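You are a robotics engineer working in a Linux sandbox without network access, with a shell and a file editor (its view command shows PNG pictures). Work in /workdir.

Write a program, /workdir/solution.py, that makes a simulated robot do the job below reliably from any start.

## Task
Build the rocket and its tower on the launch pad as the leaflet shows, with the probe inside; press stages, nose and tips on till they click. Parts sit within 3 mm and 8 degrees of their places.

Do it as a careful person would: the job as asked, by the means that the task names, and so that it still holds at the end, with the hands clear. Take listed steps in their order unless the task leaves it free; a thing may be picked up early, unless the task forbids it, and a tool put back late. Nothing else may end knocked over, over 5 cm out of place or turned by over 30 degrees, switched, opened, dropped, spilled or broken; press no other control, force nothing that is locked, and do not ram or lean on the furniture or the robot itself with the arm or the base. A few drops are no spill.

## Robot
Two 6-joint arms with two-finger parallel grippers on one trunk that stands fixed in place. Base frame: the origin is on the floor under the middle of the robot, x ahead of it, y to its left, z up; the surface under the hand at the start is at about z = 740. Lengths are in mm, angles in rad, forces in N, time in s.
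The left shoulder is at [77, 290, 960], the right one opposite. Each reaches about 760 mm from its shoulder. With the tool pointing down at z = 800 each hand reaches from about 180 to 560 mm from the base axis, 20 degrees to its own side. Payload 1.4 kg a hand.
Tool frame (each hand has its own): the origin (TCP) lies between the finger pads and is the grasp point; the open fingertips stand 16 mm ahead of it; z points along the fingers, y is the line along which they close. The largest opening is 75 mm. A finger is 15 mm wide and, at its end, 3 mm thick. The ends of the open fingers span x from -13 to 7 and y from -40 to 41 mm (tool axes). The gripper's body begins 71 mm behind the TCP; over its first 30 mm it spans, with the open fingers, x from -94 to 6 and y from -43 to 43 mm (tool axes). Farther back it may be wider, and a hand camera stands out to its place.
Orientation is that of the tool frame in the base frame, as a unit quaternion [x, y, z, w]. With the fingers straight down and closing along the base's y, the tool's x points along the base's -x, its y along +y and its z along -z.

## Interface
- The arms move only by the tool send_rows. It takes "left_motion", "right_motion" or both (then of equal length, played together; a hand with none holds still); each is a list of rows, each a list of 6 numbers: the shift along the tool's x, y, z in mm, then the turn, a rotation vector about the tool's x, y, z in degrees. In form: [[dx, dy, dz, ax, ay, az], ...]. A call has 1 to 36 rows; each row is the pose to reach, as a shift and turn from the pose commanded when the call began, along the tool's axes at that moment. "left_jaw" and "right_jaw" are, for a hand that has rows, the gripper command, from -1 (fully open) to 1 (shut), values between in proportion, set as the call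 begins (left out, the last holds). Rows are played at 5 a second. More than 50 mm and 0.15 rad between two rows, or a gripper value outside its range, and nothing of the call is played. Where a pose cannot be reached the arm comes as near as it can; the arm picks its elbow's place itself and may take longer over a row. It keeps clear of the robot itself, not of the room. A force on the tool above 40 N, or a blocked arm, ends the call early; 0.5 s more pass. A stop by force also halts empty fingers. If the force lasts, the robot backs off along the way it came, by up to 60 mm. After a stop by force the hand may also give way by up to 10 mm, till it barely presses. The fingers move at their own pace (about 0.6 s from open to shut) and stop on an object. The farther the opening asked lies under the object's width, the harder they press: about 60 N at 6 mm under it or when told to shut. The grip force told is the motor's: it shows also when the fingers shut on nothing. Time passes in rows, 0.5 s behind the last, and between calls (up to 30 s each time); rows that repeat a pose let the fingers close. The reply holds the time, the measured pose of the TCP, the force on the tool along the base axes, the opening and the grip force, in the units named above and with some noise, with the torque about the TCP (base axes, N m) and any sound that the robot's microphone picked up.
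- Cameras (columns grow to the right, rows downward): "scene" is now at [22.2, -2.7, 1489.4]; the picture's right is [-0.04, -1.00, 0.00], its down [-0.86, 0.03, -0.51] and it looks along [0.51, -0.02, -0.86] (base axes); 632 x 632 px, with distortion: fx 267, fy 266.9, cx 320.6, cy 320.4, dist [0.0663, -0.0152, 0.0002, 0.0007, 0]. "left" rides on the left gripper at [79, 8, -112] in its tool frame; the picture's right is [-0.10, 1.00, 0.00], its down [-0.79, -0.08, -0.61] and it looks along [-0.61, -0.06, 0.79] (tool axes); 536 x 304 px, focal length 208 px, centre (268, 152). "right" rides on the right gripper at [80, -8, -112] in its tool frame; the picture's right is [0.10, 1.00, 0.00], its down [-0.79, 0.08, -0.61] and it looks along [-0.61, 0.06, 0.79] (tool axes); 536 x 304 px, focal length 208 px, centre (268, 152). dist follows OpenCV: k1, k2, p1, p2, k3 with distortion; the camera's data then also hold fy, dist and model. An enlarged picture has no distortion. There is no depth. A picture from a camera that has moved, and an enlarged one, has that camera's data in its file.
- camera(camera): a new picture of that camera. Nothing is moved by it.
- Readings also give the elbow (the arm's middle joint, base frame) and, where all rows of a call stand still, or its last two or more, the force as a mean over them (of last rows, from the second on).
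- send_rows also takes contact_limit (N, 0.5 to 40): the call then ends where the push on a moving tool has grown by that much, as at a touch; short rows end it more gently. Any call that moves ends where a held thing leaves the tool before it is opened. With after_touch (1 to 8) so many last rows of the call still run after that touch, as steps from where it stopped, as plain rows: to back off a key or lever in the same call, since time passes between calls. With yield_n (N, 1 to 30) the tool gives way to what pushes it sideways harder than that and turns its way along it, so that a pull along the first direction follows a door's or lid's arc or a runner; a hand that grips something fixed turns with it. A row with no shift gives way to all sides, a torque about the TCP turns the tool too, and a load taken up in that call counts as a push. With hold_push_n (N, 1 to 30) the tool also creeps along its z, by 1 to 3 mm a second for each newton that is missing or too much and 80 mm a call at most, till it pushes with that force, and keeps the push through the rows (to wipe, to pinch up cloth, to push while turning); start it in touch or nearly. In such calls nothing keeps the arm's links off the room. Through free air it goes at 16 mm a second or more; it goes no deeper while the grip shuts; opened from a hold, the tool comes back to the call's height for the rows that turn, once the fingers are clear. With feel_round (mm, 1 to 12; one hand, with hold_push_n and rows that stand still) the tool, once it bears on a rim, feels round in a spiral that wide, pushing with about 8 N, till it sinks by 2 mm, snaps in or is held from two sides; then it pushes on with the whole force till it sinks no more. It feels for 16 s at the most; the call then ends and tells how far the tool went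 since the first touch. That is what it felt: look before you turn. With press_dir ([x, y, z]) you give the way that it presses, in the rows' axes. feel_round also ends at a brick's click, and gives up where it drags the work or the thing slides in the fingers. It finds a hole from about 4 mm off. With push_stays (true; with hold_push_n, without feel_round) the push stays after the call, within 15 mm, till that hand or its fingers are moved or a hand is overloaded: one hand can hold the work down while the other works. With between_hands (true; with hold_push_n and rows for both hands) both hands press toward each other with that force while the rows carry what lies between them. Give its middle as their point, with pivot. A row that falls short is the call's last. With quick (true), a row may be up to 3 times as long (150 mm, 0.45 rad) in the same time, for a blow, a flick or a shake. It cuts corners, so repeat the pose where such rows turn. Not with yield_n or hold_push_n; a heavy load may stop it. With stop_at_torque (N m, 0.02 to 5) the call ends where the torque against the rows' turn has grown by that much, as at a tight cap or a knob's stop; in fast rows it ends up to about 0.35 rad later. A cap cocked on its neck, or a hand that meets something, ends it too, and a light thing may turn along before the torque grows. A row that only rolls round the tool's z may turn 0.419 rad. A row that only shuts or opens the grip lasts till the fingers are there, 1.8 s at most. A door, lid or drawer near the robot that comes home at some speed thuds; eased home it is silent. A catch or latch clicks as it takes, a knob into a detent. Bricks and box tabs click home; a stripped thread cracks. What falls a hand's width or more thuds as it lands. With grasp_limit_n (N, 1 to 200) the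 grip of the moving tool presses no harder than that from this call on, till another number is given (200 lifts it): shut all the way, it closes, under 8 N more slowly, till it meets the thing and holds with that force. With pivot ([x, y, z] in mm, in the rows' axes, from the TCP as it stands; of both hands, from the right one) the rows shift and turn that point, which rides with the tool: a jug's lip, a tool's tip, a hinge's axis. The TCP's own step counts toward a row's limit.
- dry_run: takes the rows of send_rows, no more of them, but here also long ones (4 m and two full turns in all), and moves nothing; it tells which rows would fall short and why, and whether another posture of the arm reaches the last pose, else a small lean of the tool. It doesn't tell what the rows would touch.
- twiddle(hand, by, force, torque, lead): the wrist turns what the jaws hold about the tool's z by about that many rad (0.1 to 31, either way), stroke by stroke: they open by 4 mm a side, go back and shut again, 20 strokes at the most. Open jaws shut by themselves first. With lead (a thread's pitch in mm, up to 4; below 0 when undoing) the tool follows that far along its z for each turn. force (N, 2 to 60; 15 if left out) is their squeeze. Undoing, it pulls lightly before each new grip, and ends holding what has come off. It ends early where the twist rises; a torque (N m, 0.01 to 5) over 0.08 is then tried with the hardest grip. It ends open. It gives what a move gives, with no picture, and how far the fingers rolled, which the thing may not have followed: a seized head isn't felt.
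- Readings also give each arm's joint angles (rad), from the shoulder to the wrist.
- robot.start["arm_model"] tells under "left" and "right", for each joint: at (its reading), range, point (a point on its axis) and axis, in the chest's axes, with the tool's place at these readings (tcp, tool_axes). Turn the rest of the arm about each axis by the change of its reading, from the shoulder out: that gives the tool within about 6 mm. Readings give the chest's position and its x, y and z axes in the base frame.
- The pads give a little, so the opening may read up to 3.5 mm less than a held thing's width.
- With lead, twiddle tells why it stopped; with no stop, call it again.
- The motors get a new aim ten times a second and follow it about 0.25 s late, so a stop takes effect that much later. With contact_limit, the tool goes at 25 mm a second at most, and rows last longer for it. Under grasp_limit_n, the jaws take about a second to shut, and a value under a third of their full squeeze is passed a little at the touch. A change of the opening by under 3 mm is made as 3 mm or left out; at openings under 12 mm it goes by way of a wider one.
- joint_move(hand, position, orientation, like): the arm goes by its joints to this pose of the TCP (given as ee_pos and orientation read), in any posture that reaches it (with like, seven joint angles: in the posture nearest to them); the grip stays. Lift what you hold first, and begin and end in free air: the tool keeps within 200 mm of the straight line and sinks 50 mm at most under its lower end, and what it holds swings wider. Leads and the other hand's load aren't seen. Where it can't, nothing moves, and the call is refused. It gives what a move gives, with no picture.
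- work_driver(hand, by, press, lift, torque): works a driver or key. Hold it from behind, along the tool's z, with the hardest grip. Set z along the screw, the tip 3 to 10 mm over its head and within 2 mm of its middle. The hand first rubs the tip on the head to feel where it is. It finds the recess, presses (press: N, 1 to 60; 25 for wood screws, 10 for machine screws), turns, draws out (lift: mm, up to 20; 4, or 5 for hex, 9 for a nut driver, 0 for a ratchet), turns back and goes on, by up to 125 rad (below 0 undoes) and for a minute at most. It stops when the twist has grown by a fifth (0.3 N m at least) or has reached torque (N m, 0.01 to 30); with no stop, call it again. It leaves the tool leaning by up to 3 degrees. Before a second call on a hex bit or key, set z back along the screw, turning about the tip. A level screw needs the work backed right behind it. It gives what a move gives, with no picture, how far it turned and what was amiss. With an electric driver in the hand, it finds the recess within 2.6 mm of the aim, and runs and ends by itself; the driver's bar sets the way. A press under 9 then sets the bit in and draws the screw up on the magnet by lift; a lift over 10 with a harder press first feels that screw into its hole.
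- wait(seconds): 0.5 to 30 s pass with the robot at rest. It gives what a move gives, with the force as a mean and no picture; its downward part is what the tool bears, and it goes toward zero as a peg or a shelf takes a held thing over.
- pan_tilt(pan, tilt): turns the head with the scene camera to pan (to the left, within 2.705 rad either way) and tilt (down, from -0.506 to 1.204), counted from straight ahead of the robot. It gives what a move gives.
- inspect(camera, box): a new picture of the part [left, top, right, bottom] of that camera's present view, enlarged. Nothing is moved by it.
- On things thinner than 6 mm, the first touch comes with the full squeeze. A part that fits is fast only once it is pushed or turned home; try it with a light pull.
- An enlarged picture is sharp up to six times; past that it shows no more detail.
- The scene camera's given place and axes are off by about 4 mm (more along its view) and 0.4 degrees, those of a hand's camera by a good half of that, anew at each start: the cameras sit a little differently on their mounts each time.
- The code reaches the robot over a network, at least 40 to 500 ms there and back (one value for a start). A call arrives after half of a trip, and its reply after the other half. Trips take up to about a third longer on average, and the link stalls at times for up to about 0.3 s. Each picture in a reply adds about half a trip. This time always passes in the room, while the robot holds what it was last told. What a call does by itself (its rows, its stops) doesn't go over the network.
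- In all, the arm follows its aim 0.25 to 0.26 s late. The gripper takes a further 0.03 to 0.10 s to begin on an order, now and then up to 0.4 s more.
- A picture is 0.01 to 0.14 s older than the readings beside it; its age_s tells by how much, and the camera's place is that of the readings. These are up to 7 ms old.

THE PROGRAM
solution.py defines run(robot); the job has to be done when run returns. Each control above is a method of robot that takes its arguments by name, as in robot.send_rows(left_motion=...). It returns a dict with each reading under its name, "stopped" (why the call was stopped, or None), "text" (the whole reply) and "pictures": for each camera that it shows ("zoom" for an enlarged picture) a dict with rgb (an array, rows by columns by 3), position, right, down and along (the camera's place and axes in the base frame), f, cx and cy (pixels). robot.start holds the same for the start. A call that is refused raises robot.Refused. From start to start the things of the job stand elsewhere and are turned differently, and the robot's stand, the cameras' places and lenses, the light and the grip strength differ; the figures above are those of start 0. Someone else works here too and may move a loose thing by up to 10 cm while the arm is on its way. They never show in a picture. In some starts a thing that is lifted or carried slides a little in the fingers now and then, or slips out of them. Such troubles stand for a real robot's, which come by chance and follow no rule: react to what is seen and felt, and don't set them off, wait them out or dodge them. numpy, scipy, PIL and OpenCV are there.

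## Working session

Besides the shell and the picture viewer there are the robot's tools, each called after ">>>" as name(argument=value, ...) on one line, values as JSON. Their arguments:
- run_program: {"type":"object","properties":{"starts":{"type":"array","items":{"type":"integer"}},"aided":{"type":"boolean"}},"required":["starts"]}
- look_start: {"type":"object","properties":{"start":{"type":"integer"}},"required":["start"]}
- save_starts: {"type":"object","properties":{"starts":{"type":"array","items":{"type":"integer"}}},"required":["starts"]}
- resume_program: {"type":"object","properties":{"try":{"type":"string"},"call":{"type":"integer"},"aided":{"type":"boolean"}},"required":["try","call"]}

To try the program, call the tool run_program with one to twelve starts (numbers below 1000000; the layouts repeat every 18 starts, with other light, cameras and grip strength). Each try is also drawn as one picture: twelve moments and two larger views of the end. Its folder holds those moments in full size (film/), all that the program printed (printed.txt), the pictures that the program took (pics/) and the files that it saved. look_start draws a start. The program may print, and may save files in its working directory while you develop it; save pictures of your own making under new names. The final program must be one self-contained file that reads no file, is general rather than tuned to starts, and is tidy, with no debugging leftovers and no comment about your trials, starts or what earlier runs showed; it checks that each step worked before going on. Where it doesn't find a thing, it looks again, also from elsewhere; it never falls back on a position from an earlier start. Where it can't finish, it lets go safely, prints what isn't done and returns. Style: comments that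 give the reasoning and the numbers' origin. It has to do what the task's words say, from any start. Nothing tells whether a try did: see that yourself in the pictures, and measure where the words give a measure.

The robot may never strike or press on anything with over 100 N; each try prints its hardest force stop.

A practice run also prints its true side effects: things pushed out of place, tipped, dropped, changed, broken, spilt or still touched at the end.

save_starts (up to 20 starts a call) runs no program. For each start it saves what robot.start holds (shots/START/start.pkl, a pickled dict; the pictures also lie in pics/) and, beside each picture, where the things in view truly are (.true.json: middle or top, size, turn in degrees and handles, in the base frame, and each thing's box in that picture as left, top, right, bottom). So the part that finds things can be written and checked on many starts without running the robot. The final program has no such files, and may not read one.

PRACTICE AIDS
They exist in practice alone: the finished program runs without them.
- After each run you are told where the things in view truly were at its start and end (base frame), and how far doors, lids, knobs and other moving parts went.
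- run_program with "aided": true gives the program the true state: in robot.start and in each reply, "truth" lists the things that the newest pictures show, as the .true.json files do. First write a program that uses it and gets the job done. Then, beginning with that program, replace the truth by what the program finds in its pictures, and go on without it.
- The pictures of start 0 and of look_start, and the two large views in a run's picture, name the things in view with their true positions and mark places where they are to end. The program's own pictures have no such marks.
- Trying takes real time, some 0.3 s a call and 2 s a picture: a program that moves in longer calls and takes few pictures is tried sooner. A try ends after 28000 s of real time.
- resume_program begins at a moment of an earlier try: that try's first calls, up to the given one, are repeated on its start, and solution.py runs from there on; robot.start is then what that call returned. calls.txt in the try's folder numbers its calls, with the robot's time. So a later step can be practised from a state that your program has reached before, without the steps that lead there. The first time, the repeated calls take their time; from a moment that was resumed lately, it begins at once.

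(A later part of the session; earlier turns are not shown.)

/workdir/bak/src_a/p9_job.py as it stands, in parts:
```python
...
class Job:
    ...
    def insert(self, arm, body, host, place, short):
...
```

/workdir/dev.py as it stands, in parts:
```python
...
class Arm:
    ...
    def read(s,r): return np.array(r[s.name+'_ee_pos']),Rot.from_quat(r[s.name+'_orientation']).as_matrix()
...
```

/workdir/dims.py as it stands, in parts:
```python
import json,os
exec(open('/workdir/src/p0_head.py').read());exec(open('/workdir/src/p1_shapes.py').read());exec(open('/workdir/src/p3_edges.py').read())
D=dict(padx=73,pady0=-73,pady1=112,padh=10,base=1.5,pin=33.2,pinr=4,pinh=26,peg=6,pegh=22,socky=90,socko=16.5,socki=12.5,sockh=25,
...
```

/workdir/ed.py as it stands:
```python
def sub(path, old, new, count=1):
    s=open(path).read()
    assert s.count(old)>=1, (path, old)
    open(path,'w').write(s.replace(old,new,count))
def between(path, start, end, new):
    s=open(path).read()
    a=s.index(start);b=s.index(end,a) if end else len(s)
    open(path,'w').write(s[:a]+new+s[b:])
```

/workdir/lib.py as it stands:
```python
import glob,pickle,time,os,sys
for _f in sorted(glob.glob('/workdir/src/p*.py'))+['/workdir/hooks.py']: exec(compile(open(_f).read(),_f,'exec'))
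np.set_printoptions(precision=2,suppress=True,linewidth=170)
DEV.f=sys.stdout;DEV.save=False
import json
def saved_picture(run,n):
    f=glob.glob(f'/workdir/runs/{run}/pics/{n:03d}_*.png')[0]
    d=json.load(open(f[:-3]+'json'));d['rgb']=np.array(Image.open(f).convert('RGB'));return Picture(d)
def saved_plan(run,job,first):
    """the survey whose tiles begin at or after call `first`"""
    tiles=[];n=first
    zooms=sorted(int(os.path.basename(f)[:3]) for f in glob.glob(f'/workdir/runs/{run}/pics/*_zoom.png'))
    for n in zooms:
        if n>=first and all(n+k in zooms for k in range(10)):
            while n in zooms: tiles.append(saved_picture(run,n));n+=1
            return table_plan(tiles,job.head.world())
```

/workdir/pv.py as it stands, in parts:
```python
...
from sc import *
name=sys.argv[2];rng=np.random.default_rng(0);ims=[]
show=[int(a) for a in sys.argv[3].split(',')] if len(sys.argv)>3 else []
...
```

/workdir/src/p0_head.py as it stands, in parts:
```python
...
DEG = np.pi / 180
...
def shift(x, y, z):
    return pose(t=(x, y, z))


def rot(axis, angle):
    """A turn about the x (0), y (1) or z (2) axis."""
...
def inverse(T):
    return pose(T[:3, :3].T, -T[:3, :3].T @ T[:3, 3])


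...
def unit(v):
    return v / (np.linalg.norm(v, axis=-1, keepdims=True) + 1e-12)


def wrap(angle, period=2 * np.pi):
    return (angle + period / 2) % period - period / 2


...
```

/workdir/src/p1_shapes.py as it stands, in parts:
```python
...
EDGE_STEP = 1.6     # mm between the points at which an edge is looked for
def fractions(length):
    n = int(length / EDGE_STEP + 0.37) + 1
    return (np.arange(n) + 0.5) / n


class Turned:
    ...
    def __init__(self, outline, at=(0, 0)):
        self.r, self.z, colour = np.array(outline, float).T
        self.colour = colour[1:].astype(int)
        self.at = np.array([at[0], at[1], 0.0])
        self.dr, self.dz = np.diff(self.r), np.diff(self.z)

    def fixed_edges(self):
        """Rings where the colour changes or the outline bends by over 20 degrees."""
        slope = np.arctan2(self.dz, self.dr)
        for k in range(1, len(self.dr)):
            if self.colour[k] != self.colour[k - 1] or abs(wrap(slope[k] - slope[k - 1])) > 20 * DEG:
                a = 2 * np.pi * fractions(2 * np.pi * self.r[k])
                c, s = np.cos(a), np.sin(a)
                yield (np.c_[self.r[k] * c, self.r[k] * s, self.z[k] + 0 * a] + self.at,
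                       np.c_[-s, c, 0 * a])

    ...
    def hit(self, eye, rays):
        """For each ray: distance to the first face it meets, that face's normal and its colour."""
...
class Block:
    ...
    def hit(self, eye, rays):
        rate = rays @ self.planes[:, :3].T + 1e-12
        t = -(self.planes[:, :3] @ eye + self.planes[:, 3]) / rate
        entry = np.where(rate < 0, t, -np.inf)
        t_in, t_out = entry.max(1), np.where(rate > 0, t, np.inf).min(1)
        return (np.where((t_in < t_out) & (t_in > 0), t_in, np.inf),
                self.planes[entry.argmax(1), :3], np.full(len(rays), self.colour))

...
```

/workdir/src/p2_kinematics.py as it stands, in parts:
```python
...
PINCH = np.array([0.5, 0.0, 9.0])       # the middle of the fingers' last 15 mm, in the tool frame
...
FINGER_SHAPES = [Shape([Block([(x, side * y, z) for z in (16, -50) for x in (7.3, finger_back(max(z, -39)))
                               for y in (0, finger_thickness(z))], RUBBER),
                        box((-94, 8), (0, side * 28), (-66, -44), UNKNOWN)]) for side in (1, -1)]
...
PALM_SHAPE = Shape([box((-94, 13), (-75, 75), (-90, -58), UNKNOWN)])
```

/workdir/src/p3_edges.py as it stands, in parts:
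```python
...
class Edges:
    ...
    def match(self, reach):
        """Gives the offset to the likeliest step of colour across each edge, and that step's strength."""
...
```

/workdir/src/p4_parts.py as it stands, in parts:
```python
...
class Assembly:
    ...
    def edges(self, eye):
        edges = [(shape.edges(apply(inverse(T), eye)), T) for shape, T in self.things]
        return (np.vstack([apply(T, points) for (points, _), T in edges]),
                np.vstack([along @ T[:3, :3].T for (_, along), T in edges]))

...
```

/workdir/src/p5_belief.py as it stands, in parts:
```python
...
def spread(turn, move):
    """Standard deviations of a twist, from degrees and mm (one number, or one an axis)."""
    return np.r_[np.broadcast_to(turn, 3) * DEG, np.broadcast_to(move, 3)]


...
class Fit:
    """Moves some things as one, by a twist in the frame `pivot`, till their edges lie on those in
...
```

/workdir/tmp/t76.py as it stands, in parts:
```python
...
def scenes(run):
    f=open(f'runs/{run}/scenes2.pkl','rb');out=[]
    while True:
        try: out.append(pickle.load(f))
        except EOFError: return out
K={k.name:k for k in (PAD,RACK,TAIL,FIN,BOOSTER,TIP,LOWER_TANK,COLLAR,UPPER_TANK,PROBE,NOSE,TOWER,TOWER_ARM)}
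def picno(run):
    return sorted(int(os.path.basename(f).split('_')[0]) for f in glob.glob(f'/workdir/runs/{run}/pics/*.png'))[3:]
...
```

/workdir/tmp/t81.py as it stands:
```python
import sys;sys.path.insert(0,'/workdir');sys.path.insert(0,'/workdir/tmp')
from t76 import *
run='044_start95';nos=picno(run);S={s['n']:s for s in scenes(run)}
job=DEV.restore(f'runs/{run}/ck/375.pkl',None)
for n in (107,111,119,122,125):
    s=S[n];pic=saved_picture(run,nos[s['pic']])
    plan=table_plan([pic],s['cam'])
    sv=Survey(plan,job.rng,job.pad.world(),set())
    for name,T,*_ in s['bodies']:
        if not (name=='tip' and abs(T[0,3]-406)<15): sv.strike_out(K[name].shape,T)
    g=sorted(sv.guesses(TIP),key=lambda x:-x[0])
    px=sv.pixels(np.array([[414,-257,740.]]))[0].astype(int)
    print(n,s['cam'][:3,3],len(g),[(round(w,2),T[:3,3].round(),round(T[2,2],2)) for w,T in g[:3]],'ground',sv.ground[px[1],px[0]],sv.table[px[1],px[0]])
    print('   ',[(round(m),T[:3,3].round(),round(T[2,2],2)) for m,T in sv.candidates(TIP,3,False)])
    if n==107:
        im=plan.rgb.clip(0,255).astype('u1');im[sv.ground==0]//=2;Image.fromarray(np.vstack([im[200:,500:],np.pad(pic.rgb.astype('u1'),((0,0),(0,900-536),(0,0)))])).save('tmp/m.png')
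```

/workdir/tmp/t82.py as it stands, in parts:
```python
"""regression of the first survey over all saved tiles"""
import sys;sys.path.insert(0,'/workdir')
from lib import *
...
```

```bash
cd /workdir; pkill -f t82.py; rm -rf /tmp/w_old; mkdir -p /tmp/w_old; cp -r src hooks.py /tmp/w_old/; sed 's#/workdir/src#/tmp/w_old/src#' lib.py > /tmp/w_old/lib.py; sed "s#sys.path.insert(0,'/workdir')#sys.path.insert(0,'/tmp/w_old')#" tmp/t82.py > tmp/t82_old.py; (OMP_NUM_THREADS=1 OPENCV_FOR_THREADS_NUM=1 nohup python3 tmp/t82_old.py > tmp/t82_old.txt 2>&1 &) ; sleep 1; sed -n 1,154p src/p4_parts.py; sed -n 160,216p src/p4_parts.py
```

```text
# ---------------------------------------------------------------------------
# The parts. Sizes are read off enlarged pictures; each frame has its origin under the part
# as it stands in the rocket, and z up.
# ---------------------------------------------------------------------------

SPINS = [rot(2, a * DEG) for a in range(0, 360, 10)]


def grips(width, points, headings=(0,)):
    """Tool poses that pinch a part at each (x, z), at every lean about the closing line; higher up
    where the fingertips' corners (7 mm from the pinch each way) would come within 3.5 mm of its foot."""
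    return [(shift(x, 0, max(z, 3.5 + 7 * (np.cos(lean) + abs(np.sin(lean))))) @ rot(2, heading * DEG) @ rot(1, -lean)
             @ TOOL_DOWN @ shift(*-PINCH), width)
            for x, z in points for heading in headings for lean in np.arange(-180, 180, 7.5) * DEG]


def end_grips(length, ground, points, most):
    """The same for a part that lies, its axis `ground` mm over the table: they pinch its two ends,
    at each (x, height over the table), and lean by `most` degrees at most."""
    return [(shift(0, ground * side, length / 2) @ rot(0, 90 * side * DEG) @ G, length) for side in (1, -1)
            for G, _ in grips(length, points, (0, 180)) if -G[2, 2] > np.cos((most + 1) * DEG)]


def by_ends(G):
    return abs(G[2, 1]) > 0.5


def column(radius, top, x=0.0, y=0.0, half=(0.0, 0.0)):
    """An upright rounded box that a part fills: what the hand has to keep out of."""
    return (x, y, *half, radius, top)


def distances(points, room):
    """From each point (..., 3) to the nearest of some columns."""
    x, y, yaw, half_x, half_y, radius, top = room.astype(np.float32).T
    px, py, pz = np.moveaxis(points.astype(np.float32), -1, 0)[..., None]
    dx, dy, c, s = px - x, py - y, np.cos(yaw), np.sin(yaw)
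    a, b = np.maximum(np.abs(c * dx + s * dy) - half_x, 0), np.maximum(np.abs(c * dy - s * dx) - half_y, 0)
    a, b = np.maximum(np.sqrt(a * a + b * b) - radius, 0), np.maximum(pz - top, 0)
    return np.sqrt((a * a + b * b).min(-1, initial=1e8))


def stud(radius, z0, z1, colour):
    return [(radius, z0, colour), (radius, z1 - 1, colour), (radius - 1, z1, colour), (0, z1, colour)]


class Kind:
    """One sort of thing. `alike` are the turns after which it is the same; `lying` are its
    poses at rest on its side; one that `upends` may also land on its head. `depth` is how far it slides
    into its seat. `makeshift` holds are good enough to bring it nearer, but not to fit it."""

    def __init__(self, name, solids, columns, holds=(), alike=(np.eye(4),), lying=(), depth=0.0, clicks=False,
                 makeshift=(), upends=False):
        self.name, self.shape, self.columns = name, Shape(solids), np.array(columns, float)
        holds = [(G, width, sound) for group, sound in ((holds, True), (makeshift, False))
                 for G, width in group if by_ends(G) or self.fits_in_hand(G, width)]
        self.grips, self.widths, self.sound = (np.array([hold[k] for hold in holds]) for k in range(3))
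        self.alike, self.round = np.array(alike), alike is SPINS
        self.depth, self.clicks = depth, clicks
        self.height = self.shape.corners[:, 2].max()
        self.rests = [np.eye(4)] + [self.resting(R) for R in lying]
        self.rests_after_fall = self.rests + [self.resting(rot(0, np.pi))] * upends

    def resting(self, R):
        return shift(*-apply(R, self.shape.centre)[:2], -apply(R, self.shape.corners)[:, 2].min()) @ R

    def fits_in_hand(self, G, width):
        """Do only the fingers' inner faces touch the part?"""
        centres, radii = hand_balls(G[None], width + 1)
        gaps = distances(centres[0], self.room(np.eye(4))) - radii
        return ((gaps > np.where(np.arange(len(radii)) < 2 * len(FINGER_BALLS), 0, 5)) | (centres[0, :, 2] < -radii - 5)).all()

    def nearest(self, T, goal):
        """T, turned by that one of the like turns which brings it nearest to `goal`."""
        return T @ self.alike[np.trace((inverse(goal) @ T @ self.alike)[:, :3, :3], axis1=1, axis2=2).argmax()]

    def room(self, T):
        """The columns that it fills at a pose, as (x, y, yaw, half length, half width, radius, top)."""
        if T[2, 2] > 0.97:
            c = self.columns
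            return np.c_[apply(T, c[:, [0, 1, 5]])[:, :2], np.full(len(c), yaw_of(T)), c[:, 2:5], c[:, 5] + T[2, 3]]
        heading = np.arctan2(T[1, 2], T[0, 2])
        corners = apply(rot(2, -heading) @ T, self.shape.corners)
        low, high = corners.min(0), corners.max(0)
        return np.array([[*apply(rot(2, heading), (low + high) / 2)[:2], heading, *(high - low)[:2] / 2, 0, high[2]]])


class Assembly:
    """Things that stand on one another, as one upright kind with one shape."""
    rests = alike = [np.eye(4)]

    def __init__(self, things):
        self.things, self.shape = things, self
        self.corners = np.vstack([apply(T, shape.corners) for shape, T in things])
        self.centre = (self.corners.min(0) + self.corners.max(0)) / 2
        self.radius = np.linalg.norm(self.corners - self.centre, axis=1).max() + 0.5

    def edges(self, eye):
        edges = [(shape.edges(apply(inverse(T), eye)), T) for shape, T in self.things]
        return (np.vstack([apply(T, points) for (points, _), T in edges]),
                np.vstack([along @ T[:3, :3].T for (_, along), T in edges]))

    def hit(self, eye, rays):
        hits = [(shape.hit(apply(inverse(T), eye), rays @ T[:3, :3]), T) for shape, T in self.things]
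        return first_hit([(t, normal @ T[:3, :3].T, colour) for (t, normal, colour), T in hits])


def tail_solids():
    """A nozzle, a core with the stud, and four sectors whose lips form the T-slots."""
    solids = [Turned([(0, 0, 0), (18.7, 0, BLACK), (13, 15, BLACK), (24, 15, WHITE), (24, 20, WHITE),
                      (12.7, 20, WHITE)] + stud(12.7, 59.5, 68, WHITE)[1:]),
              prism([apply(Q, (13.1, y, 0))[:2] for Q in QUARTERS for y in (-4.4, 4.4)], (20, 59.5), WHITE)]
    arc = np.linspace(np.arcsin(4.4 / 24), np.arccos(4.4 / 24), 12)
    for Q in QUARTERS:
        solids.append(prism([*(24 * np.c_[np.cos(arc), np.sin(arc)]), (13.1, 4.4), (4.4, 13.1)], (20, 59.5), WHITE, Q))
        solids += [prism([(20.4, 2.4 * s), (23.9, 2.4 * s), (23.6, 4.4 * s), (20.4, 4.4 * s)], (20, 58), WHITE, Q)
                   for s in (-1, 1)]
        solids.append(box((23.5, 23.8), (-2.4, 2.4), (20, 58), GREY, Q))    # the dark inside, as it shows between the lips
    return solids


PAD_TOP = 12.3
PINS = [apply(Q, (33.23, 33.23, 0))[:2] for Q in QUARTERS]
SOCKET_Y = 90.0
RACK_TOP = 6.0
RACK_ROWS = (-54, -18, 18, 54)
RACK_SLOTS = [shift(-23, y, RACK_TOP) for y in RACK_ROWS]
ON_SIDE = [rot(1, 90 * DEG)]

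PAD = Kind('pad',
           [box((-73.6, 73.6), (-73.6, 111.7), (1.5, PAD_TOP), SLATE),
            box((-73.6, 73.6), (-73.6, 111.7), (0, 1.5), UNKNOWN), square_post(5.85, PAD_TOP, 25.6, 1, SLATE)]
           + [Turned([(0, PAD_TOP, 0)] + stud(3.75, PAD_TOP, 30, SLATE), pin) for pin in PINS]
           + [box((12.25, 16.8), (-16.8, 16.8), (PAD_TOP, 25), SLATE, shift(0, SOCKET_Y, 0) @ Q) for Q in QUARTERS],
           [column(0, PAD_TOP, 0, 19, (74, 93)), column(0, 26, half=(6, 6)), column(0, 25, 0, SOCKET_Y, (17, 17))]
           + [column(4, 30, *pin) for pin in PINS])
RACK = Kind('rack',
            [box((-25.3, 26.3), (-72, 72), (0, RACK_TOP), GREY)]
            + [box((-11.4, 22.5), (y + 2.7 * s, y + 6.4 * s), (RACK_TOP, 16), GREY) for y in RACK_ROWS for s in (-1, 1)],
            [column(0, RACK_TOP, half=(26, 72))] + [column(0, 16, 5.5, y, (17, 6.4)) for y in RACK_ROWS])
TAIL = Kind('tail', tail_solids(), [column(24, 60), column(13, 68)],
            grips(48, [(0, 38)], (25, 35, 45, 55, 65)), QUARTERS, [rot(1, 90 * DEG) @ rot(2, 45 * DEG)], depth=13.6,
            makeshift=end_grips(68, 24, [(0, 24)], 45), upends=True)
FIN = Kind('fin',
           [box((0, 5.9), (-4, 4), (0, 39), RED),
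            Block([(x, y, z) for x, z in ((5.9, 0), (46, 0), (46, 13), (11, 39), (5.9, 39)) for y in (-2.05, 2.05)], RED)],
           [column(0, 39, 3, 0, (3, 4))] + [column(0, top, x, 0, (5, 2)) for x, top in ((11, 39), (21, 35), (31, 28), (41, 20))],
           grips(4.1, [(22, 23), (28, 22), (33, 21.5)], (0, 180)),
           lying=[rot(0, 90 * side * DEG) @ rot(2, -2.8 * side * DEG) for side in (1, -1)], depth=40,
           makeshift=end_grips(39, 4, [(3, 0)], 30))    # lying flat, it offers only the ends of its thick root
BOOSTER = Kind('booster',
               [Turned([(0, 0, 0), (10.9, 0, BLACK), (11, 18.8, BLACK), (12, 18.8, BLUE), (12, 53.9, BLUE),
                        (12, 59.1, WHITE), (12, 66, BLUE)] + stud(7.5, 66, 74, BLUE))],
               [column(12, 66), column(7.5, 74)], grips(24, [(0, 46), (0, 56)]), SPINS, ON_SIDE, depth=18)
LOWER_TANK = Kind('lower tank',
                  [Turned([(0, 0, 0), (24, 0, WHITE), (24, 30, WHITE), (24, 35, RED), (24, 37, WHITE),
                           (24, 42, RED), (24, 46, WHITE)] + stud(14.9, 46, 55, WHITE))],
                  [column(24, 46), column(15, 55)], grips(48, [(0, 22), (0, 32)]), SPINS, ON_SIDE,
                  depth=8.5, clicks=True, makeshift=end_grips(55, 24, [(0, 24)], 0), upends=True)
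COLLAR = Kind('collar',
              [Turned([(0, 0, 0), (24, 0, BLACK), (24, 8, BLACK), (20, 22, BLACK)] + stud(8.9, 22, 31, BLACK))],
              [column(24, 14), column(22, 22), column(9, 31)], grips(48, [(0, 11.5)]), SPINS, [rot(1, 106 * DEG)],
              depth=9, clicks=True, upends=True)
UPPER_TANK = Kind('upper tank',
                  [Turned([(0, 0, 0), (20, 0, BLUE), (20, 19.9, BLUE), (20, 25.1, WHITE), (20, 30, BLUE)]
                          + stud(16.5, 30, 38, BLUE)[:3]
                          + [(12.4, 38, BLUE), (11.4, 37, BLUE), (11.4, 30, BLUE), (0, 30, BLUE)])],
                  [column(20, 30), column(16.6, 38)], grips(40, [(0, 15)]), SPINS, ON_SIDE, depth=9, clicks=True,
                  upends=True)
PROBE = Kind('probe',
             [Turned([(0, 0, 0), (11, 0, GOLD), (11, 11.45, GOLD), (11, 16.5, NAVY), (11, 21.5, GOLD),
                      (3.5, 25.5, GLINT), (6.9, 29.5, GLINT), (7, 30.7, SILVER), (0, 30.7, SILVER)])],
             [column(11, 23), column(7, 31)], grips(22, [(0, 20), (0, 13)]), SPINS, ON_SIDE, depth=8)
NOSE = Kind('nose',
            [Turned([(0, 34, 0), (13.5, 34, UNKNOWN), (17, 21, GREY), (17, 1.3, GREY), (18.4, 0, WHITE), (20, 0, WHITE),
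                     (20, 22, WHITE), (16.9, 34.1, WHITE), (12.8, 42.7, RED), (8.4, 50.2, RED), (2, 57, RED), (0, 57, RED)])],
            [column(20, 30), column(17, 41), column(11, 52), column(5, 57)], grips(40, [(0, 13)]), SPINS,
            [rot(1, 104.5 * DEG), rot(1, 114 * DEG)], depth=8, clicks=True)
TOWER = Kind('tower',
             [box((-12, 12), (-12, 12), (0, 11), YELLOW), box((-12, 12), (-12, 12), (135, 140), YELLOW),
              square_post(5, 140, 154, 1.3, YELLOW), box((-11.5, 11.5), (-11.5, 11.5), (11, 135), UNKNOWN)]
             + [box((10, 12), (10, 12), (11, 135), YELLOW, Q) for Q in QUARTERS],
             [column(0, 140, half=(12, 12)), column(0, 154, half=(5, 5))], grips(24, [(0, 85), (0, 102)]), QUARTERS,
             ON_SIDE, depth=13)
TOWER_ARM = Kind('tower arm',
                 [box((5.35, 11), (-11, 11), (0, 12.45), YELLOW, Q) for Q in QUARTERS]
                 + [box((11, 66.1), (-6.85, 6.85), (0, 12), YELLOW)]
                 + [box((x, x + 5.05), (-7.1, 7.1), (1.3, 12.25), BLACK) for x in (38.25, 48.3, 58.35)],
                 [column(0, 13, half=(11, 11)), column(0, 12.3, 38.5, 0, (27.5, 7))],
                 grips(22, [(0, 11.5)], (0, 180)) + grips(14, [(26, 11.5), (45, 11.5)], (0, 180)),
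                 lying=[rot(0, 90 * side * DEG) @ rot(2, -4.3 * side * DEG) for side in (1, -1)], depth=14,
                 makeshift=grips(32, [(0, 11.5), (30, 11.5), (52, 11.5)], (-30, 30, 150, 210))
                 + end_grips(12, 9, [(20, 0), (56, 0)], 45)
                 + [(shift(0, 0, 12) @ rot(0, np.pi) @ G, width) for G, width in grips(14, [(20, 0), (56, 0)], (0, 180))],
                 upends=True)

# Open fingers on either side of the finished tower. Leaning by 75 degrees or more, they pass 10 mm under its arm.
ASTRIDE = Kind('tower', TOWER.shape.solids, TOWER.columns,
               [(G, width) for G, width in grips(38, [(-5, 98)]) if G[0, 2] > 0.94 and -0.3 < G[2, 2] < 0.01])

# The leaflet, step by step: the part, the step that gave its seat (None: the pad), and its place there.
# Of like parts the far ones come first, so that the hand need not reach over the near ones.
STEPS = ([(TAIL, None, shift(0, 0, PAD_TOP))]
         + [(FIN, 0, QUARTERS[k] @ shift(13.6, 0, 19)) for k in (0, 1, 3, 2)]
         + [(BOOSTER, None, shift(*PINS[k], PAD_TOP)) for k in (0, 3, 1, 2)]
         + [(TIP, 5 + k, shift(0, 0, 66)) for k in range(4)]
         + [(LOWER_TANK, 0, shift(0, 0, 59.7)), (COLLAR, 13, shift(0, 0, 46)), (UPPER_TANK, 14, shift(0, 0, 22)),
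            (PROBE, 15, shift(0, 0, 30)), (NOSE, 15, shift(0, 0, 30)), (TOWER, None, shift(0, SOCKET_Y, PAD_TOP)),
            (TOWER_ARM, 18, shift(0, 0, 140) @ rot(2, -90 * DEG))])
```

```bash
cd /workdir; grep -c "" runs/0[34]*/log.txt | wc -l; grep -h "SETBACK" runs/03[5-9]*/log.txt runs/044*/log.txt | sed 's/the \(tail\|fin\|booster\|tip\|lower tank\|collar\|upper tank\|probe\|nose\|tower arm\|tower\) /X /' | sort | uniq -c | sort -rn | head -20; grep -l "does not show in the hand\|lifted False" runs/0[34]*/log.txt; sed -n 915,945p runs/044_start92/log.txt | cut -c1-170
```

```text
79
     39 !! SETBACK X is not where it was
     26 !! SETBACK no way is found to fit the fin
     17 !! SETBACK X is not in the hand
     12 !! SETBACK dropped
     11 !! SETBACK no way is found to fit the tail
      8 !! SETBACK X is not between the fingers
      5 !! SETBACK the right arm was stopped on its way
      5 !! SETBACK the right arm did not get where it was sent
      5 !! SETBACK X has slipped out
      4 !! SETBACK X is not as it was left
      4 !! SETBACK X has slid in the fingers
      3 !! SETBACK the left arm did not get where it was sent
      3 !! SETBACK no way is found to fit the nose
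      3 !! SETBACK no way is found to fit the booster
      3 !! SETBACK X does not go in
      3 !! SETBACK X does not come over its seat
      2 !! SETBACK the left arm was stopped on its way
      2 !! SETBACK X does not show in the hand
runs/036_start60/log.txt
runs/039_start68/log.txt
runs/040_start78/log.txt
runs/043_start11/log.txt
runs/043_start12/log.txt
runs/043_start15/log.txt
runs/043_start16/log.txt
runs/044_start92/log.txt
== step 17 pick nose left cost 12.65 lean -16 at [619. 378. 770.] seat short 0 t 2828 call 682
    travel 36 [42 53 42 51 72 82 62 40 32 38 47 53 52 56 70 86 74 34]
      pic orient 164 0.84 [ 0.05  0.02 -0.04 -0.15 -0.44 -0.25]
      pic 185 nosee:164/0.86/0.4
      pic 186 nosee:307/0.79/1.2
      pic err nose [-5.31  3.78 -0.2 ] tilt 104.93 105
  centred after 1 [ 0.01  0.59  0.02 -0.1  -0.51 -0.89]
  gripped 39.1
      pic 187 nosee:304/0.90/0.7
      pic err nose [-5.77  5.81 -0.44] tilt 104.15 104
  lifted True [ 0.   -0.63 -0.28  0.03 -0.27 -0.05] 39.1
== step 17 deliver nose left cost 7.89 lean 89 at [547. -20. 923.] seat short 0 t 2844 call 691
    travel 62 [ 52  90  85  72  61  52  46  45  50  60  68  75  79  83  91 101 111 111 105 104 106 107 101 101 106 118 133 130 104  64  25]
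      pic orient 110 0.94 [ 0.   -0.03 -0.01 -0.07  0.16 -0.31]
    slid nose 0.31 0.58 [-2.52  7.02  0.02 -4.54 -1.67  3.92]
      pic 188 collr:16/1.00/0.1 uppek:58/1.00/0.1 probe:28/0.89/0.3 nosee:74/0.58/1.6
      pic orient 205 0.95 [ 0.01 -0.    0.    0.02  0.25 -0.2 ]
      pic 189 collr:32/1.00/0.2 uppek:119/1.00/0.7 probe:54/0.88/0.6 nosee:173/0.33/0.5
!! SETBACK the nose does not show in the hand
== recover []
      pic 190 collr:17/0.94/0.1 uppek:58/1.00/0.0 probe:25/0.92/0.1 nosee:96/0.48/0.2
    travel 60 [ 24  63  82  81  80  77  74  71  68  67  68  70  74  80  87  79  70  64  61  63  63  68  73  81  90 101 113 125 122 113]
    !! heard: thud, thud
    !! stopped in row 27 (left hand): the held thing left the tool; the commanded pose is now the measured one
!! SETBACK the nose has slipped out
== recover []
!! SETBACK the nose is not in the hand
== recover ['nose']
      pic 191 padd:181/0.92/0.7 rackk:278/0.98/0.9 finn:25/0.84/0.1 finn:40/0.80/0.1 taill:55/0.57/0.1 boosr:60/0.92/0.1 boosr:50/0.96/0.1 boosr:46/0.96/0.1 tipp:21/1.00/
      pic err tower arm [-3.32  2.76  0.25] tilt 0.0 0
    travel 46 [168 170 165 160 156 152 148 145 141 138 136 133 131 129 128 127 126 126 126 127 127 127 128]
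```

```bash
cd /workdir; cat > tmp/e.py <<'E'
import sys;sys.path.insert(0,'/workdir')
from ed import *
p='src/p1_shapes.py'
between(p,"    def fixed_edges(self):\n        \"\"\"Rings","    def hit(self, eye, rays):\n        \"\"\"For each ray",'''    def arc(self, k, start, end):
        a = start + (end - start) * fractions(abs(end - start) * self.r[k])
        c, s = np.cos(a), np.sin(a)
        return np.c_[self.r[k] * c, self.r[k] * s, self.z[k] + 0 * a] + self.at, np.c_[-s, c, 0 * a]

    def fixed_edges(self):
        return [self.arc(k, 0, 2 * np.pi) for k in self.creases]

    def outline_edges(self, eye):
        """Where the sight from `eye` grazes it: down both sides of each conical stretch, and along
        the rings between those, from the end of one such line to the start of the next."""
        e, aside = eye - self.at, {}
        toward = np.arctan2(e[1], e[0])
        for k in np.flatnonzero(self.dz > 1.5):
            r, z, dr, dz = self.r[k], self.z[k], self.dr[k], self.dz[k]
            cos = (r + dr * (e[2] - z) / dz) / (np.hypot(e[0], e[1]) + 1e-9)
            aside[k] = np.arccos(np.clip(cos, -1, 1))
            for side in (-1, 1):
                a = toward + side * aside[k]
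                if abs(cos) < 1:
                    s = fractions(np.hypot(dr, dz))[:, None]
                    along = np.array([dr * np.cos(a), dr * np.sin(a), dz])
                    foot = np.array([r * np.cos(a), r * np.sin(a), z]) + self.at
                    yield foot + s * along, np.tile(unit(along), (len(s), 1))
                if k not in self.creases and r * abs(aside[k] - aside.get(k - 1, aside[k])) > 2 * EDGE_STEP:
                    yield self.arc(k, toward + side * aside[k - 1], a)

''')
sub(p,"""        self.dr, self.dz = np.diff(self.r), np.diff(self.z)
""","""        self.dr, self.dz = np.diff(self.r), np.diff(self.z)
        # A ring shows where the colour changes or the outline bends by over 20 degrees.
        bends = np.abs(wrap(np.diff(np.arctan2(self.dz, self.dr))))
        self.creases = 1 + np.flatnonzero((np.diff(self.colour) != 0) | (bends > 20 * DEG))
""")
E
python3 tmp/e.py; OMP_NUM_THREADS=1 python3 tmp/t81.py | grep -v ground
cat > tmp/t83.py <<'E'
import sys;sys.path.insert(0,'/workdir');sys.path.insert(0,'/workdir/tmp')
from t76 import *
rng=np.random.default_rng(0)
WIDE=spread((2,8,2),(7,.5,7))
for run in sys.argv[1:]:
    nos=picno(run)
    for s in scenes(run):
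        b=[(i,x) for i,x in enumerate(s['bodies']) if x[3] and x[4] and x[4][0]>30 and x[4][1]<.6]
        if not b: continue
        i,x=b[0]
        pic=saved_picture(run,nos[s['pic']])
        P=s['tool']@shift(*PINCH);out=[];tw=[]
        for a in np.arange(-4,5)*15:
            T=P@rot(1,a*DEG)@inverse(P)@x[1]
            th=[(K[y[0]].shape,T if j==i else y[1]) for j,y in enumerate(s['bodies'])]+[(sh,s['tool']@shift(0,sd*s['opening']/2,0)) for sh,sd in zip(FINGER_SHAPES,(1,-1))]+[(PALM_SHAPE,s['tool'])]
            f=Fit(pic,s['cam'],th,[i],P,np.diag(WIDE**2),rng);out.append(f.share);tw.append(f.twist/spread(1,1)+[0,a,0,0,0,0])
        print(run,s['n'],x[0],x[4][0],round(x[4][1],2),np.array(out),tw[np.argmax(out)][[1,3,5]].round())
E
OMP_NUM_THREADS=1 python3 tmp/t83.py 044_start92 039_start68 040_start78 043_start11 043_start12 043_start15 043_start16 044_start95 044_start97 044_start91
```

```text
    [(405, array([ 414., -258.,  740.]), np.float64(1.0))]
    [(402, array([ 414., -257.,  740.]), np.float64(1.0))]
    [(541, array([ 415., -257.,  740.]), np.float64(1.0))]
    [(753, array([ 416., -257.,  740.]), np.float64(1.0))]
    [(421, array([ 415., -257.,  740.]), np.float64(1.0))]
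044_start92 89 booster 95 0.57 [0.07 0.27 0.42 0.25 0.59 0.55 0.56 0.2  0.12] [ 1. -1.  1.]
044_start92 188 nose 74 0.58 [0.15 0.25 0.21 0.32 0.34 0.42 0.38 0.46 0.39] [45.  0.  3.]
044_start92 189 nose 173 0.33 [0.08 0.41 0.44 0.42 0.38 0.27 0.65 0.29 0.41] [31.  9.  2.]
044_start92 190 nose 96 0.48 [0.   0.2  0.19 0.4  0.32 0.23 0.39 0.44 0.33] [45.  0.  3.]Traceback (most recent call last):
  File "/workdir/tmp/t83.py", line 11, in <module>
    pic=saved_picture(run,nos[s['pic']])
                          ~~~^^^^^^^^^^
IndexError: list index out of range
```

```bash
cd /workdir; python3 - <<'E'
s=open('tmp/t83.py').read()
s=s.replace("        pic=saved_picture(run,nos[s['pic']])\n","        if s['pic']>=len(nos): continue\n        pic=saved_picture(run,nos[s['pic']])\n")
s=s.replace("out.append(f.share);","out.append(f.share);fits.append(f);").replace("out=[];tw=[]","out=[];tw=[];fits=[]")
s+="""        f=fits[np.argmax(out)];E=f.edges(3.0);im=pic.rgb.clip(0,255).astype('u1').copy()
        if E is not None:
            off,st=E.match(2.5)
            for p,o,t in zip(E.pixel,off,st): cv2.circle(im,tuple(np.round(p*4).astype(int).tolist()),3,(0,255,0) if t>.2 and abs(o)<1.3 else (255,0,255),-1,cv2.LINE_AA,2)
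        ims.append(im)
ims=ims[-6:];ims+=[0*ims[0]]*(len(ims)%2)
Image.fromarray(np.vstack([np.hstack(ims[k:k+2]) for k in range(0,len(ims),2)])).save('tmp/m.png')
"""
s=s.replace("rng=np.random.default_rng(0)","rng=np.random.default_rng(0);ims=[]")
open('tmp/t83.py','w').write(s)
E
OMP_NUM_THREADS=1 python3 tmp/t83.py 044_start95 044_start97 044_start91 040_start78 039_start68 044_start92; ls runs/039_start68/pics | head -3;  ls runs/039_start68/pics | wc -l
```

```text
044_start95 262 tower arm 114 0.57 [0.44 0.28 0.48 0.83 0.49 0.53 0.65 0.81 0.57] [-12.  -1.  -2.]
044_start92 89 booster 95 0.57 [0.13 0.3  0.43 0.28 0.72 0.65 0.55 0.27 0.1 ] [-0. -1.  1.]
044_start92 188 nose 74 0.58 [0.85 0.07 0.29 0.36 0.35 0.31 0.37 0.46 0.38] [-55. -22. -13.]
044_start92 189 nose 173 0.33 [0.08 0.07 0.43 0.33 0.43 0.2  0.57 0.25 0.42] [30.  9.  2.]
044_start92 190 nose 96 0.48 [0.67 0.08 0.43 0.39 0.3  0.35 0.4  0.45 0.32] [-55. -21. -14.]
0ls: cannot access 'runs/039_start68/pics': No such file or directory
ls: cannot access 'runs/039_start68/pics': No such file or directory
```

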